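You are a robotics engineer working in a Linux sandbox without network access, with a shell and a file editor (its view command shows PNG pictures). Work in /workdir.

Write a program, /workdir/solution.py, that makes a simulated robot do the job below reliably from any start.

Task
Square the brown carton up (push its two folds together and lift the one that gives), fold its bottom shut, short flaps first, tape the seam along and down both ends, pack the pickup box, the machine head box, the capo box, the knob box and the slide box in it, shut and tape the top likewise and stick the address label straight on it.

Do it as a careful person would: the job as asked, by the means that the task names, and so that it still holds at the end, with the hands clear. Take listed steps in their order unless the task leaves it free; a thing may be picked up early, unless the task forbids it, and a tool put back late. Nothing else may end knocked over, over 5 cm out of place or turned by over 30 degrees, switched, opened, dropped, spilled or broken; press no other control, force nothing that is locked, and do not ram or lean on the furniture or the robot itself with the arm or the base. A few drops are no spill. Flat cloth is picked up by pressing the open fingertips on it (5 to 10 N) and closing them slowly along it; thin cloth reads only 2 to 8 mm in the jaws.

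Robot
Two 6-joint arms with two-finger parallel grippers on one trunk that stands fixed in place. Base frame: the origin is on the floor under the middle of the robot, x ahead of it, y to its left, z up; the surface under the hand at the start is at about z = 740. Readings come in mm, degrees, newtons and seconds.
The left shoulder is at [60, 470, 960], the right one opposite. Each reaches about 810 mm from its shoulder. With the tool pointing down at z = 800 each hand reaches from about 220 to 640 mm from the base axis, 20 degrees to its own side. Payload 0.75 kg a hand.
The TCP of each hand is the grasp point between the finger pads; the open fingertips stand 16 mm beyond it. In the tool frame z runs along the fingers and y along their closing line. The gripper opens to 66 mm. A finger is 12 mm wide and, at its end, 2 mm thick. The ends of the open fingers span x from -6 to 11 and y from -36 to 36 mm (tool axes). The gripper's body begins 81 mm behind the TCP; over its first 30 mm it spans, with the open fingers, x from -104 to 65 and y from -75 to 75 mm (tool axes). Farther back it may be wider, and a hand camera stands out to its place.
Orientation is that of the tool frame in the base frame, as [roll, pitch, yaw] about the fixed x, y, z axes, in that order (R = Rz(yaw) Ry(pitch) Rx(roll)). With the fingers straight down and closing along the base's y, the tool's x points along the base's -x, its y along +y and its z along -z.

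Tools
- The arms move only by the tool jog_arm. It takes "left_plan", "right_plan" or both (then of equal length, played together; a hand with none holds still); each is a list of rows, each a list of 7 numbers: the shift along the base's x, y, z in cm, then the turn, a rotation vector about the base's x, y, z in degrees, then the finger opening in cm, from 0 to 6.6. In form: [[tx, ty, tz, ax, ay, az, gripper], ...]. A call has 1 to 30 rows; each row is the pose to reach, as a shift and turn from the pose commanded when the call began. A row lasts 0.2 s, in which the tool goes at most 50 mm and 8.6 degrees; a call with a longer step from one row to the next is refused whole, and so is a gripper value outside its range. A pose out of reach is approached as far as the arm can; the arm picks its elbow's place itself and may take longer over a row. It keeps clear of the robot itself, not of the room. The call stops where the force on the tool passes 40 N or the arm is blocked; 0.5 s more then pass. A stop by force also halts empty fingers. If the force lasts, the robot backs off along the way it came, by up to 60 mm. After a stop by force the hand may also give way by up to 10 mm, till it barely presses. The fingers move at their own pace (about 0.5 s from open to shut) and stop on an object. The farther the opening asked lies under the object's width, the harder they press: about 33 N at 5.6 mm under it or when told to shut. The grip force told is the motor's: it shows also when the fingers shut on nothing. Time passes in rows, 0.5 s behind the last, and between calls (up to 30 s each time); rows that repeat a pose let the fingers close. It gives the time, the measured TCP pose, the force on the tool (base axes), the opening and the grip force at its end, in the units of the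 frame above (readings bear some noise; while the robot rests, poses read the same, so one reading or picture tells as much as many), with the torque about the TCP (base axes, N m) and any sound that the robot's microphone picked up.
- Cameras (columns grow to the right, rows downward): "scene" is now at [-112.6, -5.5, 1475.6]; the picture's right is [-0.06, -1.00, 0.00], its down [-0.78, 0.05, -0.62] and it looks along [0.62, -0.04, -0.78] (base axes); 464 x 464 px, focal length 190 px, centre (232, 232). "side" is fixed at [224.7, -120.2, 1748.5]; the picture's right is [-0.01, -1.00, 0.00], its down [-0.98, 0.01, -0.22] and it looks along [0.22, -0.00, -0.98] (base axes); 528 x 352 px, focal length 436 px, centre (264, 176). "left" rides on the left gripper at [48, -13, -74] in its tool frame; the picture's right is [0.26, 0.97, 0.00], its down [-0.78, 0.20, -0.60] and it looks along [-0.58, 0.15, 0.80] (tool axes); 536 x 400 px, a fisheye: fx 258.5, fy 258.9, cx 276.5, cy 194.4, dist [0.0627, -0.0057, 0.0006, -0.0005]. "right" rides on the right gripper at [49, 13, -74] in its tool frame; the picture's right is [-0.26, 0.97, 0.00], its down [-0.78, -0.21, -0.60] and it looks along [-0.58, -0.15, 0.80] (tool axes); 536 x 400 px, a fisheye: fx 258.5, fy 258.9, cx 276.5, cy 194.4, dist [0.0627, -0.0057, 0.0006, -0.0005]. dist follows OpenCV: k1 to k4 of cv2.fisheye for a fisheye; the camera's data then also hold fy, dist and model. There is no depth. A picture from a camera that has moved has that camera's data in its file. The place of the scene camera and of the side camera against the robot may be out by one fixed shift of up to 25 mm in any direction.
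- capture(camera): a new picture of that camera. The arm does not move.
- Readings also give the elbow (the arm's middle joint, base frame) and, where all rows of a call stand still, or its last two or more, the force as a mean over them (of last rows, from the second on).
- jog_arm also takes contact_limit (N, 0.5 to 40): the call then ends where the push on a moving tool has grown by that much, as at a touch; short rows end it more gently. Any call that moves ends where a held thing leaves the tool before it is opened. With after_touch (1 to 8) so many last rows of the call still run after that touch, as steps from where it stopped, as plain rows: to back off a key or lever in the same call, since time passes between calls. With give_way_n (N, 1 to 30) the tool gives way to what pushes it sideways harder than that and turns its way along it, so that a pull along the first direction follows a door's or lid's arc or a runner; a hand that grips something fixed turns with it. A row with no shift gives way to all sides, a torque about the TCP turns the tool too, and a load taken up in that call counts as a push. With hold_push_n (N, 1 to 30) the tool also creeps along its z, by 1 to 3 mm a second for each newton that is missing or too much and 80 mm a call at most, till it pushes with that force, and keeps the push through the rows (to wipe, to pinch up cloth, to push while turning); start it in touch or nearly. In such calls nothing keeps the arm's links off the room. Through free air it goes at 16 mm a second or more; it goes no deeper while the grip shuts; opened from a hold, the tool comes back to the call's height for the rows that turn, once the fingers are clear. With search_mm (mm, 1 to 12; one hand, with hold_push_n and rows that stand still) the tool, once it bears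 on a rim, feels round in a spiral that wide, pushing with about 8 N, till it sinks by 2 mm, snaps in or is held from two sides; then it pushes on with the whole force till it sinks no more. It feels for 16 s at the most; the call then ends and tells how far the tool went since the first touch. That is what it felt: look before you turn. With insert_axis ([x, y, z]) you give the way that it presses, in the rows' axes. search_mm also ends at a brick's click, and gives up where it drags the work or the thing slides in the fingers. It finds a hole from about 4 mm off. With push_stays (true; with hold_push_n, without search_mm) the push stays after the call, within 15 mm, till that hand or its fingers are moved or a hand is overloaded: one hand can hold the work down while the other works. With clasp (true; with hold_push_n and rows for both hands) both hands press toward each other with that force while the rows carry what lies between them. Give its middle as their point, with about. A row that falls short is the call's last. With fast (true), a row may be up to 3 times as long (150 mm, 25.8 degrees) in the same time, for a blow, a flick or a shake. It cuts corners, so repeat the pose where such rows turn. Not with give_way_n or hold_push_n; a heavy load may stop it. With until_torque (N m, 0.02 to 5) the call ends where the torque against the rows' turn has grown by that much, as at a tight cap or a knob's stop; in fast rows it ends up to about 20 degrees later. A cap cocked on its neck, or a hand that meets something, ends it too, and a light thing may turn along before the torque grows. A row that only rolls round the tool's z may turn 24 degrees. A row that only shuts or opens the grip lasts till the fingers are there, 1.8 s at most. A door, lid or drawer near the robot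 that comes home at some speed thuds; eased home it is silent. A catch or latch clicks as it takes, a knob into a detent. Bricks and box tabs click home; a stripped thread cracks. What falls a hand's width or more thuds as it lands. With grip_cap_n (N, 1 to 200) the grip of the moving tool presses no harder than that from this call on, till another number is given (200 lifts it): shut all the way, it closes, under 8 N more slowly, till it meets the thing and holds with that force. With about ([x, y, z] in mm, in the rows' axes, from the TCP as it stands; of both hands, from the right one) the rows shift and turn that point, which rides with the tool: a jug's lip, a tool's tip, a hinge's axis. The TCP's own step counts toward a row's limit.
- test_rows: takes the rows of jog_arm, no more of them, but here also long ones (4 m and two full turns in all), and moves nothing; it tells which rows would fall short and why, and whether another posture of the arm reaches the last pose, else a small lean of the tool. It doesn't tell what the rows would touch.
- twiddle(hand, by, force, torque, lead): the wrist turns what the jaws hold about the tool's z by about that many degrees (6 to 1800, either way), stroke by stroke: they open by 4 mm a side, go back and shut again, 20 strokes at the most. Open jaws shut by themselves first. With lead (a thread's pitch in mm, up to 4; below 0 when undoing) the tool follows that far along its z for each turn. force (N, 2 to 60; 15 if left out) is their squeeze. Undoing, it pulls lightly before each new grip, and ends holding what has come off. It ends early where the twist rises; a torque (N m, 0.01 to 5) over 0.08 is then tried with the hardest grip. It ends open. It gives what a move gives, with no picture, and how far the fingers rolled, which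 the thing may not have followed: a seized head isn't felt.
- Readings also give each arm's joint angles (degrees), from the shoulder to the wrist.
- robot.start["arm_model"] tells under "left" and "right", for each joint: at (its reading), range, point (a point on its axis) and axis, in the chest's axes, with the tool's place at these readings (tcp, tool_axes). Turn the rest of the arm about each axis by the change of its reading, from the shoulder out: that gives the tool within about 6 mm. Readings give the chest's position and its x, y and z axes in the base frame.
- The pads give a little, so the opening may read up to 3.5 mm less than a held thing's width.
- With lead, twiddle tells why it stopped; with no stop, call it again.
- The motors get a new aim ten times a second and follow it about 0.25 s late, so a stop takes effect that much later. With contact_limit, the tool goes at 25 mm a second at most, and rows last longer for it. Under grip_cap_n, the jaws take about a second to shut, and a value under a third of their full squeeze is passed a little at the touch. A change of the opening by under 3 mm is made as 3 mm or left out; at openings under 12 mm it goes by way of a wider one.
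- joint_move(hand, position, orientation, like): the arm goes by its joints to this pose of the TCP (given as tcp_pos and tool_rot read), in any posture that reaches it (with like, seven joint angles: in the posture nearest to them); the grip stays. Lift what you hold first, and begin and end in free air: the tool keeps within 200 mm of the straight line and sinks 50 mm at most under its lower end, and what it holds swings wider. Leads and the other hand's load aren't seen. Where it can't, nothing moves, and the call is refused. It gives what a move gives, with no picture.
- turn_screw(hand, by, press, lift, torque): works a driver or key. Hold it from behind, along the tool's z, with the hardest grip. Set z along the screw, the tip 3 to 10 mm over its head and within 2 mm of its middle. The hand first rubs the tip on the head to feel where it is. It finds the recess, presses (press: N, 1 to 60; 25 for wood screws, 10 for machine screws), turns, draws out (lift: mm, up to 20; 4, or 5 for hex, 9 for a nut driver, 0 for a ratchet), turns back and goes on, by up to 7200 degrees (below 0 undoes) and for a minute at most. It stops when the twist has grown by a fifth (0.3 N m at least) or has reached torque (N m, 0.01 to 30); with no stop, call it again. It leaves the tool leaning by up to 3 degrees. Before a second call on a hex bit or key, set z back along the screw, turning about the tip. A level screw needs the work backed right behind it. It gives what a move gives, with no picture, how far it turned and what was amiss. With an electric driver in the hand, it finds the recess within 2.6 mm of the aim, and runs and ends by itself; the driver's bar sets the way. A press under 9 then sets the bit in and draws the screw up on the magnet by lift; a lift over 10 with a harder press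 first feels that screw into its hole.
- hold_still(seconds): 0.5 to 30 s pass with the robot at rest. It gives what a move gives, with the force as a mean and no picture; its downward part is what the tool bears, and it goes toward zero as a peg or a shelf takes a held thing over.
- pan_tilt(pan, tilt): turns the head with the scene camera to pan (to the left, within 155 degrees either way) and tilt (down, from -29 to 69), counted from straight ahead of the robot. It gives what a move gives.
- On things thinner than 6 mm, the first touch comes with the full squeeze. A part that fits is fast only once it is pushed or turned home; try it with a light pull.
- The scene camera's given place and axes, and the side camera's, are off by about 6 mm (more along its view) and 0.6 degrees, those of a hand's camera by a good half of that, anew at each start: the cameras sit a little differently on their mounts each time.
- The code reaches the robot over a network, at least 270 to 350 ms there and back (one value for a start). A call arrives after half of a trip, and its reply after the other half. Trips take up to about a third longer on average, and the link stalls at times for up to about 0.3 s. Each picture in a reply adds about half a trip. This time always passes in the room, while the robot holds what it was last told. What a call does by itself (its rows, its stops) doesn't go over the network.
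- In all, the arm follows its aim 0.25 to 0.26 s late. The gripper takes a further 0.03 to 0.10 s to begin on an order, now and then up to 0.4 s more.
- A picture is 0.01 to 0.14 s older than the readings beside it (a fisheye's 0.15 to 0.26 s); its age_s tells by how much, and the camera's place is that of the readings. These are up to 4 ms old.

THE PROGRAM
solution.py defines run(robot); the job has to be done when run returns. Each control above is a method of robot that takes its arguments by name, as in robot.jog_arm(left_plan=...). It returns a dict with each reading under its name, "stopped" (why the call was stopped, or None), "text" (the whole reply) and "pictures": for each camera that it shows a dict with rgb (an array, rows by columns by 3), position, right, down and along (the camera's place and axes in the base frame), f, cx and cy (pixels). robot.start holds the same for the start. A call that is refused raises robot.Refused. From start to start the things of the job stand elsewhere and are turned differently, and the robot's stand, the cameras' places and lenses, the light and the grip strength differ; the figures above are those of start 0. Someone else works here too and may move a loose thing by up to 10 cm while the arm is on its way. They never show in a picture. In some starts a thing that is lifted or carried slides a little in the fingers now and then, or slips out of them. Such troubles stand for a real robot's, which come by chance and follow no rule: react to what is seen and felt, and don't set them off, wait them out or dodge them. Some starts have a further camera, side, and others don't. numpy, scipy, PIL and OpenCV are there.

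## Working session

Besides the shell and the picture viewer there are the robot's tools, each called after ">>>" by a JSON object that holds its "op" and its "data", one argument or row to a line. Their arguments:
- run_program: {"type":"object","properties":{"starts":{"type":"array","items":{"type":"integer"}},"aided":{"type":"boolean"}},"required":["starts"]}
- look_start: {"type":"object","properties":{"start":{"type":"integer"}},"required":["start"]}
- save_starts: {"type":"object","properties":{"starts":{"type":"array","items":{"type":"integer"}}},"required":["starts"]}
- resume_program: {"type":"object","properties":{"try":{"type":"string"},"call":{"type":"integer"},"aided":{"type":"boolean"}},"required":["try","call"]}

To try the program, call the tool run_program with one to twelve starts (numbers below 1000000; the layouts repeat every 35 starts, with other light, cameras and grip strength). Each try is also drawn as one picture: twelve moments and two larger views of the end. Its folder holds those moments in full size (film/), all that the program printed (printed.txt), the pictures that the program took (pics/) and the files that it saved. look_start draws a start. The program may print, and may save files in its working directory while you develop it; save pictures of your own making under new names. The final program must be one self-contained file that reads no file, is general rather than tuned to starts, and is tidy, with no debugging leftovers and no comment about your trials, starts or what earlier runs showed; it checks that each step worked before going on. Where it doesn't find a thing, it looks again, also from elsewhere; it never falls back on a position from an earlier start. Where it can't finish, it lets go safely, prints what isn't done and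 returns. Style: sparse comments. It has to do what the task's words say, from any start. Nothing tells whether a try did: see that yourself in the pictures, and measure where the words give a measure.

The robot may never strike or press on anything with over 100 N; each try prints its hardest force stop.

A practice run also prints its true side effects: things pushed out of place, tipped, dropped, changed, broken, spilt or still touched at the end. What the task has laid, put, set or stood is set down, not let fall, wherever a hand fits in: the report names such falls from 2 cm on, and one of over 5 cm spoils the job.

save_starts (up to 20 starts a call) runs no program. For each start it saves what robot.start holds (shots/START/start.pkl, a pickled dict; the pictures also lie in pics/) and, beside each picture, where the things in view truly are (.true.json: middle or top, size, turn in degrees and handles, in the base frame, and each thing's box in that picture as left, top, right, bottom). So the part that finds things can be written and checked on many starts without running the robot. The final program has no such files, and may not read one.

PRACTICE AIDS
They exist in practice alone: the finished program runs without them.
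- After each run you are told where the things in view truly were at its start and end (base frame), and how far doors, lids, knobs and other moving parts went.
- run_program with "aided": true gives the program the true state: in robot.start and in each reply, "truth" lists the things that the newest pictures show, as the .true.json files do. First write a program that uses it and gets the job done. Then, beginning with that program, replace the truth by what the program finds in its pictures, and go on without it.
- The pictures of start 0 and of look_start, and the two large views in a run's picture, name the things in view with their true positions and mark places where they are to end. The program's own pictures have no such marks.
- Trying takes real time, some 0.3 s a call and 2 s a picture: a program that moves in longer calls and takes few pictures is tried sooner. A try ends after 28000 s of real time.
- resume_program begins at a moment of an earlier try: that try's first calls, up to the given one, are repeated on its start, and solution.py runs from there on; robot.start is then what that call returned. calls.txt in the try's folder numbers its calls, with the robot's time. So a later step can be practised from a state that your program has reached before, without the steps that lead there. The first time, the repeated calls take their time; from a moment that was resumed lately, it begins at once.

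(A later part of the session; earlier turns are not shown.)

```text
truly, at the start (base frame, mm): brown carton middle [462.0, -90.0, 742.0], turned -89.0 degrees; pickup box middle [345.0, 211.0, 759.0], turned 19.0 degrees; brown carton inside top [418.0, -91.0, 823.0], turned -89.0 degrees; machine head box middle [479.0, 215.0, 756.0], turned 9.0 degrees; capo box middle [389.0, 91.0, 753.0], turned -53.0 degrees; knob box middle [513.0, 127.0, 754.0], turned -131.0 degrees; slide box middle [600.0, 93.0, 756.0], turned -94.0 degrees; address label middle [627.0, 212.0, 815.0], turned -79.0 degrees; brown carton left bottom flap middle [374.0, -52.0, 748.0], turned to 0.0 degrees (shut 90.0, open 0.0); brown carton front bottom flap middle [371.0, -93.0, 742.0], turned to 0.0 degrees (shut 90.0, open 0.0); brown carton back bottom flap middle [375.0, -252.0, 751.0], turned to 0.0 degrees (shut 90.0, open 0.0); brown carton left wall middle [461.0, -50.0, 748.0], turned to 2.0 degrees (shut 90.0, open 0.0); brown carton back wall middle [467.0, -250.0, 751.0], turned to 178.0 degrees (shut 90.0, open 0.0); brown carton left top flap middle [549.0, -48.0, 748.0], turned to 0.0 degrees (shut 90.0, open 0.0); brown carton front top flap middle [554.0, -88.0, 742.0], turned to 0.0 degrees (shut 90.0, open 0.0); brown carton back top flap middle [558.0, -248.0, 751.0], turned to 0.0 degrees (shut 90.0, open 0.0)
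truly, at the end (base frame, mm): brown carton middle [434.0, -124.0, 792.0], turned -53.0 degrees; address label middle [342.0, -203.0, 845.0], turned -142.0 degrees; brown carton left top flap middle [322.0, -110.0, 839.0], turned to 89.9 degrees (shut 90.0, open 0.0); brown carton right top flap middle [419.0, -241.0, 839.0], turned to 89.9 degrees (shut 90.0, open 0.0); red tape gun middle [463.0, -454.0, 769.0], turned 19.0 degrees; brown carton left wall middle [296.0, -79.0, 792.0], turned to 87.6 degrees (shut 90.0, open 0.0); brown carton back top flap middle [340.0, -203.0, 843.0], turned to 90.2 degrees (shut 90.0, open 0.0); brown carton right wall middle [444.0, -273.0, 792.0], turned to 87.6 degrees (shut 90.0, open 0.0); brown carton front top flap middle [401.0, -148.0, 843.0], turned to 90.1 degrees (shut 90.0, open 0.0); brown carton back wall middle [307.0, -228.0, 792.0], turned to 92.4 degrees (shut 90.0, open 0.0); label feeder middle [652.0, 217.0, 777.0], turned -79.0 degrees
truly, parts that move: brown carton left bottom flap turns from 90 (shut) to 0 (open) degrees: 0 at the start, 0 to 98.5 on the way, 89.7 at the end; brown carton front bottom flap turns from 90 (shut) to 0 (open) degrees: 0 at the start, -3.8 to 90.3 on the way, 90 at the end; brown carton back bottom flap turns from 90 (shut) to 0 (open) degrees: 0 at the start, -3 to 90.3 on the way, 90 at the end; brown carton left wall turns from 90 (shut) to 0 (open) degrees: 2 at the start, 2 to 91.6 on the way, 87.6 at the end; brown carton back wall turns from 90 (shut) to 0 (open) degrees: 178 at the start, 88.5 to 178 on the way, 92.4 at the end; brown carton left top flap turns from 90 (shut) to 0 (open) degrees: 0 at the start, 0 to 93.6 on the way, 89.9 at the end; brown carton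 front top flap turns from 90 (shut) to 0 (open) degrees: 0 at the start, -42.4 to 90.3 on the way, 90.1 at the end; brown carton back top flap turns from 90 (shut) to 0 (open) degrees: 0 at the start, -37.5 to 90.3 on the way, 90.2 at the end
trying again: stopped in row 9 (right hand): the force on the tool passed its limit at 40 N (the readings are from after the stop); the commanded pose is now the measured one
trying again: stopped in row 9 (right hand): the force on the tool passed its limit at 40 N (the readings are from after the stop); the commanded pose is now the measured one

start 21: the program ran to its end; ended at 2037 s after 1146 calls; force stops 1, the hardest at 46 N; side effects: none; picture: runs/107_start21/film.png
truly, at the start (base frame, mm): brown carton middle [349.0, -101.0, 742.0], turned -87.0 degrees; pickup box middle [286.0, 120.0, 759.0], turned -81.0 degrees; brown carton inside top [305.0, -103.0, 823.0], turned -87.0 degrees; machine head box middle [482.0, 318.0, 756.0], turned 170.0 degrees; capo box middle [396.0, 110.0, 753.0], turned -8.0 degrees; knob box middle [569.0, -86.0, 754.0], turned -155.0 degrees; slide box middle [375.0, 219.0, 756.0], turned 117.0 degrees; address label middle [576.0, 178.0, 815.0], turned -106.0 degrees; brown carton left wall middle [347.0, -61.0, 748.0], turned to 2.0 degrees (shut 90.0, open 0.0); brown carton left bottom flap middle [260.0, -65.0, 748.0], turned to 0.0 degrees (shut 90.0, open 0.0); brown carton left top flap middle [434.0, -56.0, 748.0], turned to 0.0 degrees (shut 90.0, open 0.0); brown carton front bottom flap middle [258.0, -106.0, 742.0], turned to 0.0 degrees (shut 90.0, open 0.0); brown carton front top flap middle [440.0, -96.0, 742.0], turned to 0.0 degrees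 (shut 90.0, open 0.0); brown carton back wall middle [358.0, -260.0, 751.0], turned to 178.0 degrees (shut 90.0, open 0.0); brown carton back bottom flap middle [266.0, -265.0, 751.0], turned to 0.0 degrees (shut 90.0, open 0.0); brown carton back top flap middle [449.0, -256.0, 751.0], turned to 0.0 degrees (shut 90.0, open 0.0)
truly, at the end (base frame, mm): brown carton middle [446.0, -99.0, 792.0], turned -52.0 degrees; address label middle [352.0, -182.0, 845.0], turned -141.0 degrees; brown carton left top flap middle [335.0, -88.0, 839.0], turned to 89.9 degrees (shut 90.0, open 0.0); red tape gun middle [433.0, -521.0, 769.0], turned 13.0 degrees; brown carton left wall middle [308.0, -57.0, 792.0], turned to 87.6 degrees (shut 90.0, open 0.0); brown carton front top flap middle [414.0, -125.0, 843.0], turned to 90.1 degrees (shut 90.0, open 0.0); brown carton right top flap middle [433.0, -217.0, 839.0], turned to 89.9 degrees (shut 90.0, open 0.0); label feeder middle [601.0, 171.0, 777.0], turned -106.0 degrees; brown carton back top flap middle [354.0, -181.0, 843.0], turned to 90.2 degrees (shut 90.0, open 0.0); brown carton right wall middle [460.0, -248.0, 792.0], turned to 87.6 degrees (shut 90.0, open 0.0); brown carton back wall middle [322.0, -206.0, 792.0], turned to 92.4 degrees (shut 90.0, open 0.0)
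truly, parts that move: brown carton left wall turns from 90 (shut) to 0 (open) degrees: 2 at the start, 2 to 91.6 on the way, 87.6 at the end; brown carton left bottom flap turns from 90 (shut) to 0 (open) degrees: 0 at the start, 0 to 96.1 on the way, 89.7 at the end; brown carton left top flap turns from 90 (shut) to 0 (open) degrees: 0 at the start, 0 to 93.3 on the way, 89.9 at the end; brown carton front bottom flap turns from 90 (shut) to 0 (open) degrees: 0 at the start, -3.6 to 90.5 on the way, 90 at the end; brown carton front top flap turns from 90 (shut) to 0 (open) degrees: 0 at the start, -31.5 to 90.3 on the way, 90.1 at the end; brown carton back wall turns from 90 (shut) to 0 (open) degrees: 178 at the start, 88.4 to 178 on the way, 92.4 at the end; brown carton back bottom flap turns from 90 (shut) to 0 (open) degrees: 0 at the start, -5.3 to 90.3 on the way, 90 at the end; brown carton back top flap turns from 90 (shut) to 0 (open) degrees: 0 at the start, -47.4 to 90.5 on the way, 90.2 at the end
trying again: stopped in row 11 (right hand): the force on the tool passed its limit at 46 N (the readings are from after the stop); the commanded pose is now the measured one
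trying again: stopped in row 5 (right hand): the held thing left the tool; the commanded pose is now the measured one
trying again: the machine head box has slipped out
trying again: stopped in row 6 (left hand): the held thing left the tool; the commanded pose is now the measured one
trying again: the knob box has slipped out

start 36: the program ran to its end; ended at 1766 s after 1025 calls; force stops 0; side effects: none; picture: runs/107_start36/film.png
truly, at the start (base frame, mm): brown carton middle [438.0, -217.0, 742.0], turned -67.0 degrees; pickup box middle [350.0, 136.0, 759.0], turned -89.0 degrees; brown carton inside top [397.0, -234.0, 823.0], turned -67.0 degrees; machine head box middle [455.0, 162.0, 756.0], turned -52.0 degrees; capo box middle [606.0, -79.0, 753.0], turned 22.0 degrees; knob box middle [485.0, 35.0, 754.0], turned 28.0 degrees; slide box middle [379.0, -15.0, 756.0], turned -25.0 degrees; address label middle [604.0, 76.0, 815.0], turned -61.0 degrees; brown carton left bottom flap middle [342.0, -214.0, 748.0], turned to 0.0 degrees (shut 90.0, open 0.0); label feeder middle [627.0, 89.0, 777.0], turned -61.0 degrees; brown carton front bottom flap middle [354.0, -252.0, 742.0], turned to 0.0 degrees (shut 90.0, open 0.0); brown carton left wall middle [423.0, -180.0, 748.0], turned to 2.0 degrees (shut 90.0, open 0.0); brown carton left top flap middle [503.0, -147.0, 748.0], turned to 0.0 degrees (shut 90.0, open 0.0); brown carton front top flap middle [523.0, -182.0, 742.0], turned to 0.0 degrees (shut 90.0, open 0.0); brown carton back bottom flap middle [415.0, -400.0, 751.0], turned to 0.0 degrees (shut 90.0, open 0.0); brown carton back wall middle [500.0, -365.0, 751.0], turned to 178.0 degrees (shut 90.0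, open 0.0)
truly, at the end (base frame, mm): brown carton middle [438.0, -127.0, 792.0], turned -56.0 degrees; pickup box middle [406.0, -219.0, 766.0], turned 122.0 degrees; brown carton inside top [371.0, -174.0, 748.0], turned -56.0 degrees; machine head box middle [335.0, -130.0, 763.0], turned 122.0 degrees; knob box middle [343.0, -136.0, 819.0], turned 122.0 degrees; slide box middle [406.0, -218.0, 801.0], turned -57.0 degrees; address label middle [604.0, 76.0, 815.0], turned -61.0 degrees; red tape gun middle [415.0, -527.0, 767.0], turned 61.0 degrees; brown carton left top flap middle [324.0, -106.0, 841.0], turned to 87.5 degrees (shut 90.0, open 0.0); brown carton right top flap middle [416.0, -240.0, 841.0], turned to 87.0 degrees (shut 90.0, open 0.0); brown carton left wall middle [301.0, -73.0, 792.0], turned to 90.2 degrees (shut 90.0, open 0.0); brown carton back top flap middle [329.0, -201.0, 868.0], turned to 51.4 degrees (shut 90.0, open 0.0); brown carton front top flap middle [414.0, -144.0, 872.0], turned to 45.0 degrees (shut 90.0, open 0.0); brown carton right wall middle [439.0, -274.0, 792.0], turned to 90.2 degrees (shut 90.0, open 0.0); brown carton back wall middle [303.0, -219.0, 792.0], turned to 89.8 degrees (shut 90.0, open 0.0); label feeder middle [627.0, 89.0, 777.0], turned -61.0 degrees
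truly, parts that move: brown carton left bottom flap turns from 90 (shut) to 0 (open) degrees: 0 at the start, 0 to 92.7 on the way, 89.7 at the end; brown carton front bottom flap turns from 90 (shut) to 0 (open) degrees: 0 at the start, -2.9 to 90.4 on the way, 90 at the end; brown carton left wall turns from 90 (shut) to 0 (open) degrees: 2 at the start, 2 to 92 on the way, 90.2 at the end; brown carton left top flap turns from 90 (shut) to 0 (open) degrees: 0 at the start, -0.1 to 93.7 on the way, 87.5 at the end; brown carton front top flap turns from 90 (shut) to 0 (open) degrees: 0 at the start, -39.2 to 90.3 on the way, 45 at the end; brown carton back bottom flap turns from 90 (shut) to 0 (open) degrees: 0 at the start, -5.6 to 90.3 on the way, 90 at the end; brown carton back wall turns from 90 (shut) to 0 (open) degrees: 178 at the start, 88 to 178 on the way, 89.8 at the end; brown carton back top flap turns from 90 (shut) to 0 (open) degrees: 0 at the start, -34 to 90.3 on the way, 51.4 at the end
trying again: stopped in row 1 (left hand): the held thing left the tool; the commanded pose is now the measured one
trying again: the capo box has slipped out
trying again: stopped in row 30 (right hand): the held thing left the tool; the commanded pose is now the measured one
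trying again: the tape gun lies on its wrong side
TROUBLE 11 the tape gun lies on its wrong side

start 40: the program ran to its end; ended at 2110 s after 1152 calls; force stops 0; side effects: none; picture: runs/107_start40/film.png
truly, at the start (base frame, mm): brown carton middle [460.0, -280.0, 742.0], turned -90.0 degrees; pickup box middle [329.0, 28.0, 759.0], turned -58.0 degrees; brown carton inside top [415.0, -280.0, 823.0], turned -90.0 degrees; machine head box middle [469.0, 115.0, 756.0], turned -24.0 degrees; capo box middle [329.0, -99.0, 753.0], turned -145.0 degrees; knob box middle [475.0, -88.0, 754.0], turned 3.0 degrees; slide box middle [638.0, -185.0, 756.0], turned 67.0 degrees; address label middle [570.0, 20.0, 815.0], turned -90.0 degrees; brown carton front bottom flap middle [369.0, -280.0, 742.0], turned to 0.0 degrees (shut 90.0, open 0.0); brown carton left bottom flap middle [373.0, -240.0, 748.0], turned to 0.0 degrees (shut 90.0, open 0.0); brown carton left wall middle [460.0, -240.0, 748.0], turned to 2.0 degrees (shut 90.0, open 0.0); brown carton back wall middle [460.0, -440.0, 751.0], turned to 178.0 degrees (shut 90.0, open 0.0); brown carton back bottom flap middle [369.0, -440.0, 751.0], turned to 0.0 degrees (shut 90.0, open 0.0); brown carton front top flap middle [551.0, -280.0, 742.0], turned to 0.0 degrees (shut 90.0, open 0.0); brown carton left top flap middle [547.0, -240.0, 748.0], turned to 0.0 degrees (shut 90.0, open 0.0); brown carton back top flap middle [551.0, -440.0, 751.0], turned to 0.0 degrees (shut 90.0, open 0.0)
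truly, at the end (base frame, mm): brown carton middle [435.0, -127.0, 792.0], turned -53.0 degrees; address label middle [340.0, -204.0, 845.0], turned -143.0 degrees; brown carton right top flap middle [419.0, -244.0, 839.0], turned to 89.9 degrees (shut 90.0, open 0.0); brown carton left top flap middle [324.0, -113.0, 839.0], turned to 89.9 degrees (shut 90.0, open 0.0); brown carton back top flap middle [341.0, -206.0, 843.0], turned to 90.2 degrees (shut 90.0, open 0.0); brown carton left wall middle [298.0, -81.0, 792.0], turned to 87.6 degrees (shut 90.0, open 0.0); brown carton right wall middle [445.0, -276.0, 792.0], turned to 87.6 degrees (shut 90.0, open 0.0); brown carton front top flap middle [402.0, -151.0, 843.0], turned to 90.1 degrees (shut 90.0, open 0.0); brown carton back wall middle [308.0, -230.0, 792.0], turned to 92.4 degrees (shut 90.0, open 0.0); label feeder middle [596.0, 20.0, 777.0], turned -90.0 degrees; red tape gun middle [495.0, -707.0, 769.0], turned 11.0 degrees
truly, parts that move: brown carton front bottom flap turns from 90 (shut) to 0 (open) degrees: 0 at the start, -3.1 to 90.5 on the way, 90 at the end; brown carton left bottom flap turns from 90 (shut) to 0 (open) degrees: 0 at the start, 0 to 94.9 on the way, 89.7 at the end; brown carton left wall turns from 90 (shut) to 0 (open) degrees: 2 at the start, 2 to 92.3 on the way, 87.6 at the end; brown carton back wall turns from 90 (shut) to 0 (open) degrees: 178 at the start, 87.7 to 178 on the way, 92.4 at the end; brown carton back bottom flap turns from 90 (shut) to 0 (open) degrees: 0 at the start, -2.7 to 90.3 on the way, 90 at the end; brown carton front top flap turns from 90 (shut) to 0 (open) degrees: 0 at the start, -40.7 to 90.3 on the way, 90.1 at the end; brown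 carton left top flap turns from 90 (shut) to 0 (open) degrees: 0 at the start, 0 to 93.5 on the way, 89.9 at the end; brown carton back top flap turns from 90 (shut) to 0 (open) degrees: 0 at the start, -35.7 to 90.4 on the way, 90.2 at the end
trying again: a long flap isn't down

start 44: the program ran to its end; ended at 2080 s after 1107 calls; force stops 0; side effects: none; picture: runs/107_start44/film.png
truly, at the start (base frame, mm): pickup box middle [430.0, -12.0, 759.0], turned -89.0 degrees; brown carton inside top [452.0, -271.0, 823.0], turned -91.0 degrees; machine head box middle [414.0, 126.0, 756.0], turned 20.0 degrees; capo box middle [323.0, -82.0, 753.0], turned -87.0 degrees; knob box middle [507.0, -63.0, 754.0], turned -145.0 degrees; slide box middle [606.0, -99.0, 756.0], turned 149.0 degrees; address label middle [607.0, 31.0, 815.0], turned -86.0 degrees; brown carton front bottom flap middle [405.0, -271.0, 742.0], turned to 0.0 degrees (shut 90.0, open 0.0); brown carton left bottom flap middle [410.0, -231.0, 748.0], turned to 0.0 degrees (shut 90.0, open 0.0); brown carton back bottom flap middle [403.0, -431.0, 751.0], turned to 0.0 degrees (shut 90.0, open 0.0); brown carton left wall middle [497.0, -232.0, 748.0], turned to 2.0 degrees (shut 90.0, open 0.0); brown carton back wall middle [494.0, -432.0, 751.0], turned to 178.0 degrees (shut 90.0, open 0.0); brown carton left top flap middle [584.0, -233.0, 748.0], turned to 0.0 degrees (shut 90.0, open 0.0); brown carton front top flap middle [588.0, -273.0, 742.0], turned to 0.0 degrees (shut 90.0, open 0.0); brown carton back top flap middle [586.0, -433.0, 751.0], turned to 0.0 degrees (shut 90.0, open 0.0); label feeder middle [633.0, 33.0, 777.0], turned -86.0 degrees
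truly, at the end (base frame, mm): brown carton middle [443.0, -117.0, 792.0], turned -53.0 degrees; address label middle [344.0, -198.0, 845.0], turned -142.0 degrees; brown carton left top flap middle [332.0, -102.0, 839.0], turned to 89.9 degrees (shut 90.0, open 0.0); brown carton left wall middle [306.0, -71.0, 792.0], turned to 87.6 degrees (shut 90.0, open 0.0); brown carton right top flap middle [426.0, -234.0, 839.0], turned to 89.9 degrees (shut 90.0, open 0.0); brown carton front top flap middle [410.0, -141.0, 843.0], turned to 90.1 degrees (shut 90.0, open 0.0); brown carton back top flap middle [348.0, -195.0, 843.0], turned to 90.2 degrees (shut 90.0, open 0.0); brown carton right wall middle [452.0, -266.0, 792.0], turned to 87.6 degrees (shut 90.0, open 0.0); brown carton back wall middle [316.0, -220.0, 792.0], turned to 92.4 degrees (shut 90.0, open 0.0); red tape gun middle [501.0, -654.0, 769.0], turned 2.0 degrees; label feeder middle [633.0, 33.0, 777.0], turned -86.0 degrees
truly, parts that move: brown carton front bottom flap turns from 90 (shut) to 0 (open) degrees: 0 at the start, -2.9 to 90.5 on the way, 90 at the end; brown carton left bottom flap turns from 90 (shut) to 0 (open) degrees: 0 at the start, 0 to 96 on the way, 89.7 at the end; brown carton back bottom flap turns from 90 (shut) to 0 (open) degrees: 0 at the start, -5.2 to 90.3 on the way, 90 at the end; brown carton left wall turns from 90 (shut) to 0 (open) degrees: 2 at the start, 2 to 92.5 on the way, 87.6 at the end; brown carton back wall turns from 90 (shut) to 0 (open) degrees: 178 at the start, 87.5 to 178 on the way, 92.4 at the end; brown carton left top flap turns from 90 (shut) to 0 (open) degrees: 0 at the start, 0 to 93.7 on the way, 89.9 at the end; brown carton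 front top flap turns from 90 (shut) to 0 (open) degrees: 0 at the start, -39 to 90.3 on the way, 90.1 at the end; brown carton back top flap turns from 90 (shut) to 0 (open) degrees: 0 at the start, -34.5 to 90.3 on the way, 90.2 at the end

start 45: the program ran to its end; ended at 1918 s after 1045 calls; force stops 0; side effects: none; picture: runs/107_start45/film.png
truly, at the start (base frame, mm): brown carton middle [444.0, -293.0, 742.0], turned -87.0 degrees; pickup box middle [386.0, 151.0, 759.0], turned 47.0 degrees; brown carton inside top [400.0, -295.0, 823.0], turned -87.0 degrees; machine head box middle [495.0, 45.0, 756.0], turned -107.0 degrees; capo box middle [331.0, 5.0, 753.0], turned 132.0 degrees; knob box middle [433.0, -111.0, 754.0], turned 15.0 degrees; slide box middle [642.0, -175.0, 756.0], turned 131.0 degrees; address label middle [597.0, 43.0, 815.0], turned -101.0 degrees; brown carton front bottom flap middle [353.0, -298.0, 742.0], turned to 0.0 degrees (shut 90.0, open 0.0); brown carton left bottom flap middle [355.0, -258.0, 748.0], turned to 0.0 degrees (shut 90.0, open 0.0); brown carton left wall middle [442.0, -253.0, 748.0], turned to 2.0 degrees (shut 90.0, open 0.0); brown carton back bottom flap middle [362.0, -458.0, 751.0], turned to 0.0 degrees (shut 90.0, open 0.0); brown carton back wall middle [453.0, -453.0, 751.0], turned to 178.0 degrees (shut 90.0, open 0.0); brown carton left top flap middle [529.0, -248.0, 748.0], turned to 0.0 degrees (shut 90.0, open 0.0); brown carton front top flap middle [536.0, -288.0, 742.0], turned to 0.0 degrees (shut 90.0, open 0.0); brown carton back top flap middle [545.0, -447.0, 751.0], turned to 0.0 degrees (shut 90.0, open 0.0)
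truly, at the end (base frame, mm): brown carton middle [444.0, -115.0, 792.0], turned -53.0 degrees; address label middle [348.0, -193.0, 845.0], turned -142.0 degrees; brown carton left top flap middle [333.0, -101.0, 839.0], turned to 89.9 degrees (shut 90.0, open 0.0); brown carton left wall middle [308.0, -69.0, 792.0], turned to 87.6 degrees (shut 90.0, open 0.0); brown carton right top flap middle [428.0, -233.0, 839.0], turned to 89.9 degrees (shut 90.0, open 0.0); brown carton front top flap middle [412.0, -140.0, 843.0], turned to 90.1 degrees (shut 90.0, open 0.0); brown carton back top flap middle [350.0, -194.0, 843.0], turned to 90.2 degrees (shut 90.0, open 0.0); brown carton right wall middle [453.0, -265.0, 792.0], turned to 87.6 degrees (shut 90.0, open 0.0); brown carton back wall middle [317.0, -218.0, 792.0], turned to 92.4 degrees (shut 90.0, open 0.0); label feeder middle [622.0, 38.0, 777.0], turned -101.0 degrees; red tape gun middle [509.0, -742.0, 769.0], turned 22.0 degrees
truly, parts that move: brown carton front bottom flap turns from 90 (shut) to 0 (open) degrees: 0 at the start, -3.5 to 90.4 on the way, 90 at the end; brown carton left bottom flap turns from 90 (shut) to 0 (open) degrees: 0 at the start, 0 to 99.5 on the way, 89.7 at the end; brown carton left wall turns from 90 (shut) to 0 (open) degrees: 2 at the start, 2 to 91.4 on the way, 87.6 at the end; brown carton back bottom flap turns from 90 (shut) to 0 (open) degrees: 0 at the start, -1.8 to 90.3 on the way, 90 at the end; brown carton back wall turns from 90 (shut) to 0 (open) degrees: 178 at the start, 88.6 to 178 on the way, 92.4 at the end; brown carton left top flap turns from 90 (shut) to 0 (open) degrees: 0 at the start, 0 to 93.6 on the way, 89.9 at the end; brown carton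 front top flap turns from 90 (shut) to 0 (open) degrees: 0 at the start, -38.7 to 90.3 on the way, 90.1 at the end; brown carton back top flap turns from 90 (shut) to 0 (open) degrees: 0 at the start, -35.4 to 90.3 on the way, 90.2 at the end

start 47: the program ran to its end; ended at 2002 s after 1089 calls; force stops 0; side effects: none; picture: runs/107_start47/film.png
truly, at the start (base frame, mm): brown carton middle [386.0, -117.0, 742.0], turned -71.0 degrees; pickup box middle [283.0, 275.0, 759.0], turned -86.0 degrees; brown carton inside top [344.0, -132.0, 823.0], turned -71.0 degrees; machine head box middle [421.0, 298.0, 756.0], turned 48.0 degrees; capo box middle [388.0, 152.0, 753.0], turned 116.0 degrees; knob box middle [500.0, 97.0, 754.0], turned 130.0 degrees; slide box middle [589.0, 50.0, 756.0], turned 34.0 degrees; address label middle [528.0, 229.0, 815.0], turned -87.0 degrees; brown carton left bottom flap middle [290.0, -108.0, 748.0], turned to 0.0 degrees (shut 90.0, open 0.0); brown carton left wall middle [373.0, -79.0, 748.0], turned to 2.0 degrees (shut 90.0, open 0.0); brown carton front bottom flap middle [300.0, -147.0, 742.0], turned to 0.0 degrees (shut 90.0, open 0.0); brown carton left top flap middle [455.0, -50.0, 748.0], turned to 0.0 degrees (shut 90.0, open 0.0); brown carton front top flap middle [472.0, -86.0, 742.0], turned to 0.0 degrees (shut 90.0, open 0.0); brown carton back wall middle [439.0, -268.0, 751.0], turned to 178.0 degrees (shut 90.0, open 0.0); brown carton back bottom flap middle [353.0, -298.0, 751.0], turned to 0.0 degrees (shut 90.0, open 0.0); label feeder middle [554.0, 231.0, 777.0], turned -87.0 degrees
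truly, at the end (base frame, mm): brown carton middle [456.0, -120.0, 792.0], turned -57.0 degrees; address label middle [352.0, -190.0, 845.0], turned -146.0 degrees; brown carton left top flap middle [342.0, -97.0, 839.0], turned to 89.8 degrees (shut 90.0, open 0.0); brown carton left wall middle [320.0, -63.0, 792.0], turned to 90.1 degrees (shut 90.0, open 0.0); red tape gun middle [480.0, -507.0, 769.0], turned 2.0 degrees; label feeder middle [555.0, 230.0, 777.0], turned -87.0 degrees; brown carton right top flap middle [432.0, -233.0, 839.0], turned to 89.8 degrees (shut 90.0, open 0.0); brown carton front top flap middle [422.0, -143.0, 843.0], turned to 90.0 degrees (shut 90.0, open 0.0); brown carton right wall middle [454.0, -267.0, 792.0], turned to 90.1 degrees (shut 90.0, open 0.0); brown carton back top flap middle [353.0, -188.0, 843.0], turned to 90.1 degrees (shut 90.0, open 0.0); brown carton back wall middle [319.0, -210.0, 792.0], turned to 89.9 degrees (shut 90.0, open 0.0)
truly, parts that move: brown carton left bottom flap turns from 90 (shut) to 0 (open) degrees: 0 at the start, 0 to 95.2 on the way, 89.7 at the end; brown carton left wall turns from 90 (shut) to 0 (open) degrees: 2 at the start, 2 to 90.9 on the way, 90.1 at the end; brown carton front bottom flap turns from 90 (shut) to 0 (open) degrees: 0 at the start, -4.7 to 90.3 on the way, 90 at the end; brown carton left top flap turns from 90 (shut) to 0 (open) degrees: 0 at the start, 0 to 93.7 on the way, 89.8 at the end; brown carton front top flap turns from 90 (shut) to 0 (open) degrees: 0 at the start, -36.4 to 90.3 on the way, 90 at the end; brown carton back wall turns from 90 (shut) to 0 (open) degrees: 178 at the start, 89.1 to 178 on the way, 89.9 at the end; brown carton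 back bottom flap turns from 90 (shut) to 0 (open) degrees: 0 at the start, -2 to 90.3 on the way, 90 at the end; brown carton right bottom flap turns from 90 (shut) to 0 (open) degrees: -0 at the start, -0 to 90 on the way, 89.7 at the end

start 50: the program ran to its end; ended at 2006 s after 1069 calls; force stops 0; side effects: none; picture: runs/107_start50/film.png
truly, at the start (base frame, mm): brown carton middle [502.0, -230.0, 742.0], turned -90.0 degrees; pickup box middle [359.0, 172.0, 759.0], turned 71.0 degrees; brown carton inside top [458.0, -230.0, 823.0], turned -90.0 degrees; machine head box middle [445.0, 130.0, 756.0], turned -93.0 degrees; capo box middle [330.0, -47.0, 753.0], turned -119.0 degrees; knob box middle [487.0, -22.0, 754.0], turned -151.0 degrees; slide box middle [619.0, -41.0, 756.0], turned 165.0 degrees; address label middle [570.0, 120.0, 815.0], turned -90.0 degrees; brown carton front bottom flap middle [411.0, -230.0, 742.0], turned to 0.0 degrees (shut 90.0, open 0.0); brown carton left bottom flap middle [415.0, -190.0, 748.0], turned to 0.0 degrees (shut 90.0, open 0.0); brown carton left wall middle [502.0, -190.0, 748.0], turned to 2.0 degrees (shut 90.0, open 0.0); brown carton back bottom flap middle [410.0, -390.0, 751.0], turned to 0.0 degrees (shut 90.0, open 0.0); brown carton back wall middle [501.0, -390.0, 751.0], turned to 178.0 degrees (shut 90.0, open 0.0); label feeder middle [596.0, 120.0, 777.0], turned -90.0 degrees; brown carton left top flap middle [590.0, -191.0, 748.0], turned to 0.0 degrees (shut 90.0, open 0.0); brown carton front top flap middle [593.0, -231.0, 742.0], turned to 0.0 degrees (shut 90.0, open 0.0)
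truly, at the end (base frame, mm): brown carton middle [445.0, -122.0, 792.0], turned -54.0 degrees; address label middle [349.0, -197.0, 845.0], turned -143.0 degrees; brown carton left top flap middle [334.0, -106.0, 839.0], turned to 89.9 degrees (shut 90.0, open 0.0); brown carton right top flap middle [427.0, -239.0, 839.0], turned to 89.9 degrees (shut 90.0, open 0.0); brown carton left wall middle [309.0, -74.0, 792.0], turned to 87.6 degrees (shut 90.0, open 0.0); brown carton back top flap middle [349.0, -200.0, 843.0], turned to 90.2 degrees (shut 90.0, open 0.0); label feeder middle [596.0, 120.0, 777.0], turned -90.0 degrees; red tape gun middle [501.0, -594.0, 769.0], turned 11.0 degrees; brown carton front top flap middle [412.0, -146.0, 843.0], turned to 90.1 degrees (shut 90.0, open 0.0); brown carton right wall middle [452.0, -272.0, 792.0], turned to 87.6 degrees (shut 90.0, open 0.0); brown carton back wall middle [316.0, -224.0, 792.0], turned to 92.4 degrees (shut 90.0, open 0.0)
truly, parts that move: brown carton front bottom flap turns from 90 (shut) to 0 (open) degrees: 0 at the start, -5 to 90.5 on the way, 90 at the end; brown carton left bottom flap turns from 90 (shut) to 0 (open) degrees: 0 at the start, 0 to 96.2 on the way, 89.7 at the end; brown carton left wall turns from 90 (shut) to 0 (open) degrees: 2 at the start, 2 to 93 on the way, 87.6 at the end; brown carton back bottom flap turns from 90 (shut) to 0 (open) degrees: 0 at the start, -2.1 to 90.3 on the way, 90 at the end; brown carton back wall turns from 90 (shut) to 0 (open) degrees: 178 at the start, 87 to 178 on the way, 92.4 at the end; brown carton left top flap turns from 90 (shut) to 0 (open) degrees: 0 at the start, 0 to 93 on the way, 89.9 at the end; brown carton front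 top flap turns from 90 (shut) to 0 (open) degrees: 0 at the start, -36.8 to 90.3 on the way, 90.1 at the end; brown carton back top flap turns from 90 (shut) to 0 (open) degrees: 0 at the start, -35.4 to 90.5 on the way, 90.2 at the end

start 57: the program ran to its end; ended at 2028 s after 1084 calls; force stops 0; side effects: none; picture: runs/107_start57/film.png
truly, at the start (base frame, mm): pickup box middle [332.0, 221.0, 759.0], turned 83.0 degrees; brown carton inside top [390.0, -175.0, 823.0], turned -77.0 degrees; machine head box middle [437.0, 58.0, 756.0], turned -4.0 degrees; capo box middle [306.0, 29.0, 753.0], turned -17.0 degrees; knob box middle [589.0, -37.0, 754.0], turned -111.0 degrees; slide box middle [611.0, 70.0, 756.0], turned -28.0 degrees; address label middle [519.0, 185.0, 815.0], turned -96.0 degrees; machine head middle [354.0, 739.0, 765.0], turned 0.0 degrees; machine head middle [298.0, 739.0, 765.0], turned 0.0 degrees; machine head middle [354.0, 844.0, 765.0], turned 0.0 degrees; machine head middle [298.0, 844.0, 765.0], turned 0.0 degrees; bass neck middle [568.0, 719.0, 752.0], turned -90.0 degrees; brown carton front bottom flap middle [344.0, -185.0, 742.0], turned to 0.0 degrees (shut 90.0, open 0.0); brown carton left bottom flap middle [339.0, -145.0, 748.0], turned to 0.0 degrees (shut 90.0, open 0.0); brown carton back bottom flap middle [379.0, -341.0, 751.0], turned to 0.0 degrees (shut 90.0, open 0.0); brown carton left wall middle [424.0, -126.0, 748.0], turned to 2.0 degrees (shut 90.0, open 0.0)
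truly, at the end (base frame, mm): brown carton middle [440.0, -144.0, 792.0], turned -55.0 degrees; address label middle [342.0, -223.0, 845.0], turned -144.0 degrees; label feeder middle [545.0, 182.0, 777.0], turned -96.0 degrees; brown carton right top flap middle [421.0, -262.0, 839.0], turned to 89.8 degrees (shut 90.0, open 0.0); brown carton left top flap middle [329.0, -128.0, 839.0], turned to 89.8 degrees (shut 90.0, open 0.0); brown carton back top flap middle [344.0, -221.0, 843.0], turned to 90.1 degrees (shut 90.0, open 0.0); brown carton right wall middle [446.0, -294.0, 792.0], turned to 87.6 degrees (shut 90.0, open 0.0); brown carton left wall middle [304.0, -95.0, 792.0], turned to 87.6 degrees (shut 90.0, open 0.0); brown carton back wall middle [311.0, -245.0, 792.0], turned to 92.4 degrees (shut 90.0, open 0.0); brown carton front top flap middle [407.0, -168.0, 843.0], turned to 90.0 degrees (shut 90.0, open 0.0); red tape gun middle [533.0, -558.0, 769.0], turned 0.0 degrees
truly, parts that move: brown carton front bottom flap turns from 90 (shut) to 0 (open) degrees: 0 at the start, -4.2 to 90.3 on the way, 90 at the end; brown carton left bottom flap turns from 90 (shut) to 0 (open) degrees: 0 at the start, 0 to 91.6 on the way, 89.7 at the end; brown carton back bottom flap turns from 90 (shut) to 0 (open) degrees: 0 at the start, -4 to 90.3 on the way, 90 at the end; brown carton left wall turns from 90 (shut) to 0 (open) degrees: 2 at the start, 2 to 91.4 on the way, 87.6 at the end; brown carton back wall turns from 90 (shut) to 0 (open) degrees: 178 at the start, 88.6 to 178 on the way, 92.4 at the end; brown carton left top flap turns from 90 (shut) to 0 (open) degrees: 0 at the start, 0 to 93.5 on the way, 89.8 at the end; brown carton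 front top flap turns from 90 (shut) to 0 (open) degrees: 0 at the start, -42 to 90.3 on the way, 90 at the end; brown carton back top flap turns from 90 (shut) to 0 (open) degrees: 0 at the start, -34.6 to 90.4 on the way, 90.1 at the end
trying again: stopped in row 5 (right hand): the held thing left the tool; the commanded pose is now the measured one
trying again: the pickup box has slipped out
```

```bash
cd /workdir; for s in 2 3 26 33 21 36 40 44 45 47 50 57; do echo "$s $(grep -E '^site lying' runs/107_start$s/log.txt | cut -c12-40) $(awk '/===== 6/,/===== 7/' runs/107_start$s/log.txt | grep -E '^clasp2' | sed -E 's/.*\| (C[^]]*\] yaw[-0-9]* tilt[0-9.]*).*/\1/' | tr '\n' ' ') $(grep -h '^TAPE' runs/107_start$s/log.txt | sed -E 's/TAPE \[([^]]*)\].*/\1/; s/0\././g; s/,//g' | tr '\n' '|')"; done; for f in runs/107_start*/log.txt; do grep -H -B4 -E "^STOP.*(blocked|force)" $f | grep -v TEXT | /tmp/f 150 | sed 's/runs.107_//; s/.log.txt//'; done | head -40
```

```text
2 19 [ 452. -170.  740.] -66 58 C[439, -169, 918] yaw-67 tilt174  .75 .76 .74 .61 .63 .38 .87|.83 .81 .81 .74 .65 .47 .89|
3 18 [ 437. -170.  740.] -66 32 C[426, -169, 918] yaw-66 tilt175  .85 .86 .78 .66 .51 .45 .99|.89 .88 .87 .76 .7 .48 .99|
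26 35 [ 422. -200.  740.] -66 24 C[419, -202, 914] yaw-67 tilt175  .76 .81 .77 .66 .6 .35 .96|.86 .87 .82 .72 .62 .49 .85|
33 40 [ 422. -200.  740.] -66 60 C[414, -201, 917] yaw-67 tilt174  .76 .84 .87 .87 .86 .6 .64|.88 .87 .83 .86 .9 .43 .98|
21 13 [ 452. -170.  740.] -66 12 C[435, -176, 918] yaw-67 tilt174  .78 .77 .69 .54 .61 .43 .87|.85 .83 .78 .68 .65 .41 .87|
36 10 [ 452. -170.  740.] -66 13 C[455, -171, 917] yaw-67 tilt179  .79 .76 .7 .61 .53 .35 .9|
40 10 [ 452. -170.  740.] -66 51 C[447, -173, 917] yaw-67 tilt174  .85 .8 .75 .66 .55 .43 1.0|.83 .82 .81 .75 .67 .46 .99|
44 10 [ 452. -170.  740.] -66 98 C[445, -175, 918] yaw-67 tilt174  .78 .79 .73 .62 .52 .45 .93|.8 .82 .83 .74 .65 .45 .86|
45 10 [ 452. -170.  740.] -66 83 C[455, -171, 916] yaw-66 tilt179  .78 .76 .76 .68 .58 .5 .94|.8 .82 .83 .79 .69 .48 .87|
47 10 [ 452. -170.  740.] -66 13 C[451, -170, 917] yaw-66 tilt177  .75 .78 .73 .64 .6 .37 .91|.8 .86 .79 .72 .64 .53 .91|
50 14 [ 452. -170.  740.] -66 11 C[447, -177, 919] yaw-67 tilt173  .82 .78 .71 .66 .63 .5 .97|.83 .81 .77 .72 .67 .53 .92|
57 10 [ 452. -170.  740.] -66 17 C[444, -176, 917] yaw-67 tilt174  .7 .74 .7 .63 .67 .38 .96|.81 .81 .81 .69 .7 .51 .92|
start21-begin approach right 0.0 [0] 3 [ -1.6 15. 143.4 -95.6 -44.3 25.7]
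start21-felt #284 r e[0.3 0.1 6.9] F[ 13. -11.8 26.3] w66 | C[428, -26, 742] yaw-107 lw=2 
start21:STOP stopped in row 11 (right hand): the force on the tool passed its limit at 46 N (the readings are from after the stop); t
--
start21-tape #486 r e[-9.9 -5.7 1.3] F[-15.7 5.9 -3.5] w22 roller[-125.9 -2. -25.7] 0rip | C[305, -229, 871] yaw-55 tilt90 b
start21-tape #487 r e[-8.9 -6.1 -1.6] F[-10.8 2.8 -1.9] w22 roller[-121.3 -1.7 -47.8] 1rip | C[312, -232, 871] yaw-53 tilt90 b
start21-tape #488 r e[-2.4 -1.3 -2.2] F[10.2 -5. -5.2] w22 roller[-155. -2.1 -45.6] 1rip | C[312, -232, 871] yaw-53 tilt90 bbf=
start21:STOP stopped in row 6 (right hand): the arm was blocked; the commanded pose is now the measured one []
start26-begin approach left 15.3 [4] 9 [ 77.2 32. 98.8 71.1 -32.8 -50.5]
start26-firm #338 r e[-3.5 4.8 18.4] F[ 2. -5.4 29.7] w48 | C[403, -267, 742] yaw-89.4 lw=90.9 rbf=-
start26:STOP stopped in row 2 (right hand): the force on the tool passed its limit at 41 N (the readings are from after the stop); th
start33-begin approach right 9.4 [1] 3 [ 7.7 15.8 136.6 -98.8 -42.5 39.6]
start33-felt #397 r e[1.1 0.9 5.8] F[ 13.2 -10. 24.1] w66 | C[433, 18, 742] yaw-102 lw=2 
start33:STOP stopped in row 9 (right hand): the force on the tool passed its limit at 40 N (the readings are from after the stop); th
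--
start33-begin approach right 12.0 [1] 3 [ 7.7 15.9 136.5 -98.9 -42.5 39.6]
start33- see carton #430 214/3 [433.1 11.] -103 L skew 2(2.0) flaps [-0. 0. 0. -0.]([0.0, -0.0, 0.1, None]) err[-0.8 -1.1]
start33-begin approach right 8.4 [1] 3 [ 7. 15.1 137.9 -98. -42.3 38.6]
start33-felt #433 r e[0.7 0.3 5.8] F[13.9 -9.8 25.4] w66 | C[434, 11, 742] yaw-103 lw=2 
start33:STOP stopped in row 9 (right hand): the force on the tool passed its limit at 40 N (the readings are from after the stop); th
```

```bash
cd /workdir; for s in 36 2; do echo "-- $s"; grep -B6 -A12 -E "^MISHAP.*right hand.*left the tool" runs/107_start$s/log.txt | grep -v TEXT | /tmp/f 150; done | head -50; grep -n "def find_gun" -B20 -A28 dev/eyes.py
```

```text
-- 36
hoisted #1005 r e[ 1.1 -1.9 -0.4] F[ 0.8 0.2 -6.9] w22 | C[443, -135, 792] yaw-56 tilt90 btf=51.5 ftf=45.1 ltf=87.5 lw=90.2 rtf=87 
begin start_tape right 14.7 [0] 1 [ -2.3 2.2 95. 34.8 62. -44.8]
STOP stopped in row 30 (right hand): the held thing left the tool; the commanded pose is now the measured one []
TRAVEL MISS right stopped in row 30 (right hand): the held thing left the tool; the commanded pose is now the measured one [ -5.2 -4.5 88.6 27.8 6
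MISHAP stopped in row 30 (right hand): the held thing left the tool; the commanded pose is now the measured one
RESYNC right True [ 5.6 -1.1 -8.9]
 see gun #1011 4/117 [ 525.2 -411.1 769. ] 14 err[110.2 115.9 2. ] -47.2 
 rests [(129, 184), (39, 252), (43, 254), (163, 112)] [(139, 194), (79, 238), (59, 226), (171, 107)]
 see gun #1018 171/107 [ 416.4 -523.8 767.3] 61 err[1.4 3.2 0.3] 0.1 [ 0.1 -0. -1. ]
MISHAP the tape gun lies on its wrong side
 rests [(115, 233), (40, 198), (38, 230), (186, 138)] [(123, 225), (57, 196), (58, 204), (191, 127)]
 see gun #1025 191/127 [ 415.5 -524.1 767.5] 61 err[0.5 2.9 0.5] 0.5 [ 0.1 0. -1. ]
-- 2
 see gun #941 69/2 [ 415.5 -447.9 769. ] 18 err[ 3.5 -1.9 0. ] -0.2 
begin fetch_gun right 10.7 [2] 252 [-18.7 -5.4 155.5 113.6 29.7 38.6]
 see gun #947 113/13 [ 416.2 -447.9 769. ] 18 err[ 4.2 -1.9 0. ] -0.0 
 see gun #951 93/1 [ 415.6 -448.1 769. ] 18 err[ 3.6 -2.1 0. ] -0.0 
gun gripped #953 r e[ 0.3 -0.6 -1.2] F[-2.2 -0.8 4. ] w22 | C[430, -125, 792] yaw-54 tilt90 bbf=90 btf=53 fbf=90 ftf=45.5 ltf=88.7 lw=87.6 rbf=89.7 
STOP stopped in row 17 (right hand): the held thing left the tool; the commanded pose is now the measured one []
MISHAP stopped in row 17 (right hand): the held thing left the tool; the commanded pose is now the measured one
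RESYNC right True [-10.7 1.1 -15.6]
 see gun #960 69/8 [ 450.1 -551.6 769. ] 51 err[ 2.1 -0.6 0. ] 0.4 
 rests [(236, 45), (46, 221), (73, 251), (130, 162)] [(230, 48), (81, 232), (125, 204), (133, 165)]
 see gun #967 236/45 [ 449.7 -553. 769. ] 51 err[ 1.7 -2. 0. ] -0.1 [0. 0. 1.]
begin fetch_gun right 29.3 [150] 252 [-40.5 17.3 118.4 58.3 56.2 57.8]
 see gun #972 137/12 [ 450.5 -552.3 769. ] 52 err[ 2.5 -1.3 0. ] 0.6 
 see gun #976 138/11 [ 450.7 -552.3 769. ] 52 err[ 2.7 -1.3 0. ] 0.5 
gun gripped #978 r e[ 0.2 0.6 -0.9] F[-1.6 -1.7 3. ] w22 | C[430, -125, 792] yaw-54 tilt90 bbf=90 btf=53 ftf=45.5 ltf=88.7 lw=87.6 rbf=89.7 rtf=88.
hoisted #979 r e[-0.1 -1.2 -1.4] F[ 0.5 0.5 -6.5] w22 | C[430, -125, 792] yaw-54 tilt90 btf=53 ftf=45.5 ltf=88.7 lw=87.6 
335-
336-    def put_gun(self, gun):
337-        self.gun = gun
338-        self.room.update({"gun": (gun @ Pose(ROLL), (108, 108, 58)), "gun handle": (gun @ Pose((0, -35, 0)), (310, 58, 40))})
339-
340-    def search_gun(self, views, parts=GUN, rest=Pose()):
341-        roll, among = rest @ ROLL + EZ * 20, self.besides("feeder", *BOXES) & (GRID[..., 1] < 100)
342-        spots = peaks(tally(views, GUN_VOTES, TABLE + 29 + roll[2]), 110, self.top & among)[:2]
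343-        match = best(locate(posed(rest, parts), [place(*spot[:2], TABLE + 29, yaw) @ Pose(-roll * V(1, 1, 0))], views)
344-                     for spot in spots for yaw in range(0, 360, 30))
345-        return Match(match.thing and match.thing @ rest, match.met, match.missed)
346-
347-    def look_at_gun(self, least=0.55):
348-        match = locate(GUN, [self.gun], self.see(*self.fixed, "right"))
349-        check('gun', match)
350-        if match.share > least and match.met > 15:
351-            self.put_gun(match.thing)
352-            return self.gun
353-        return None
354-
355:    def find_gun(self):
356-        """The gun, however it has come to rest."""
357-        last = self.gun
358-        if last.R[2, 2] > 0.999 and self.look_at_gun(0.75) and self.gun.gap(last)[0] < 20:
359-            return self.gun
360-        views = self.hunt(V(*last.p[:2], TABLE), [self.arms["right"]])
361-        rested = [self.search_gun(views, WHOLE_GUN, rest) for rest in GUN_RESTS]
362-        # It may also lean on something, or hang over the table's edge.
363-        free = [(rest.thing, in_hand(WHOLE_GUN, rest.thing, Pose(), views, V(15, 15, 15, 10, 10, 15))) for rest in rested if rest.thing]
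364-        match = best(Match(gun @ fitted.thing.inv(), fitted.met, fitted.missed) for gun, fitted in free)
365-        log('   rests', [(round(m.met), round(m.missed)) for m in rested], [(round(m.met), round(m.missed)) for _, m in free])
366-        if rested[0].share > max(0.6, match.share - 0.08):
367-            match = rested[0]
368-        check('gun', match, match.thing and match.thing.R[2])
369-        if match.share < 0.5 or match.met < 25:
370-            raise self.lost("tape gun")
371-        self.put_gun(match.thing)
372-        return self.gun
373-
374-    def gun_in_hand(self, arm, hold, views=None):
375-        views = views or self.see()
376-        slipped = lambda angle: in_hand(WHOLE_GUN, arm.now, hold @ Pose(R=Ry(angle)), views, V(6, 2, 6, 2.5, 8, 2.5))
377-        match = slipped(0)
378-        if match.share < 0.6:
379-            match = best([match, *map(slipped, (-20, 20, -40, 40, -60, 60))])
380-        check('gun', Match(arm.now @ match.thing.inv(), match.met, match.missed), hold.gap(match.thing))
381-        return match.thing if match.share > 0.5 else hold
382-
383-    def put_label(self, label):
```

```bash
cd /workdir; cat dev/x1.py; sed -n 1,139p dev/core.py | grep -n -A7 -E "def (pointing|turned|toward|tip|yaw)"; grep -n "def restore" -A22 dev/aid.py
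```

```text
_restore=restore
def restore(robot):
    job=_restore(robot); rig=job.rig; arm=job.right
    gun=job.eyes.find_gun(); job.gun_home=gun
    for k,part in ((1,.84),(3,.56)):
        flat=place(*gun.p[:2],769,gun.yaw); goal=gun.toward(flat@GUN_RESTS[k],part)
        near, grip, shove, leave = rig.begin(arm, shove_plans(gun, goal), 58, ("gun",))
        rig.settle(arm)
        rig.move({arm: near[1:] + grip}, step=10)
        rig.fingers(arm, 0)
        with suppress(Mishap):
            rig.move({arm: shove}, step=8, swing=4)
        note(job, 'shoved', arm)
        rig.fingers(arm, 52)
        job.eyes.put_gun(goal)
        rig.move({arm: leave}, step=10)
        job.eyes.stand_back(arm)
        gun=job.eyes.find_gun()
    return job
101:    def yaw(self):
102-        return heading(self.R[:, 0])
103-
104-    def inv(self):
105-        return Pose(-self.R.T @ self.p, self.R.T)
106-
107:    def toward(self, other, t):
108-        return Pose(self.p + (other.p - self.p) * t, turn(turn_of(other.R @ self.R.T) * t) @ self.R)
109-
110-    def gap(self, other):
111-        return np.linalg.norm(other.p - self.p), np.linalg.norm(turn_of(other.R @ self.R.T))
112-
113:    def turned(self, by, about):
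114-        R = turn(by)
115-        return Pose(about + R @ (self.p - about), R @ self.R)
116-
117-
118-def place(x, y, z, yaw):
119-    return Pose((x, y, z), Rz(yaw))
120-
--
122:def pointing(head, lean, roll=0.0):
123-    """Tool axes: fingers leaning from straight down toward a heading, rolled about themselves."""
124-    return Rz(head) @ Ry(180 - lean) @ Rz(roll)
125-
126-
127:def tip(point, R):
128-    """The tool pose that has the middle of the fingertips at a point."""
129-    return Pose(point - R[:, 2] * 16, R)
130-
131-
132-def finger(point, R, side, opening=66.0):
133-    """The tool pose that has one fingertip, the one toward a side, at a point."""
134-    return tip(point - R[:, 1] * np.sign(R[:, 1] @ side) * (opening / 2 + 1), R)
55:def restore(robot):
56-    class U(pickle.Unpickler):
57-        def persistent_load(s,k): return robot if k=='robot' else None if k=='none' else globals()[k]
58-    got=[]
59-    for c in CKPT if isinstance(CKPT,list) else [CKPT]:
60-        f=io.BytesIO(base64.b64decode(c)); got.append((pickle.load(f),U(f).load()))
61-    robot.n,o=min(got,key=lambda g:abs(g[1].rig.reply['clock']-robot.start.get('clock',0)))
62-    Counted.first=robot.n
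63-    o.eyes.__dict__.setdefault('ways',{}); o.__dict__.setdefault('barred',[]); o.__dict__.setdefault('spoilt',[]); o.__dict__.setdefault('awkward',False); o.__dict__.setdefault('skimming',-2.5)
64-    if 'wall' not in o.room and o.eyes.top is not None: o.room['wall']=(Pose((300,min(GRID[o.eyes.top][:,1].min(),-720)-110,1000)),(2000,200,1000))
65-    return o
66-def cal20(rig):
67-    L,R=rig.arms
68-    L.offset,L.shift=V(0.31,0.33,-0.47,-1.32,-0.31,-1.17),V(-3.56,-1.61,-0.31)
69-    R.offset,R.shift=V(0.95,-0.05,0.29,-3.31,1.71,2.29),V(6.71,3.86,0.81)
70-def view(arm,target,along,dist,zmin=800,avoid=()):
71-    """feasible pose whose camera sits at target-along*dist and looks roughly at target"""
72-    best=None
73-    for extra in (0,40,80,120,160,220):
74-      for roll in range(-180,180,20):
75-        for ax in (0,15,30,-15):
76-          for ay in (0,20,-20):
77-            P=look(arm.name,target,along,dist+extra,EZ if abs(unit(along)[2])<0.95 else EX)
```

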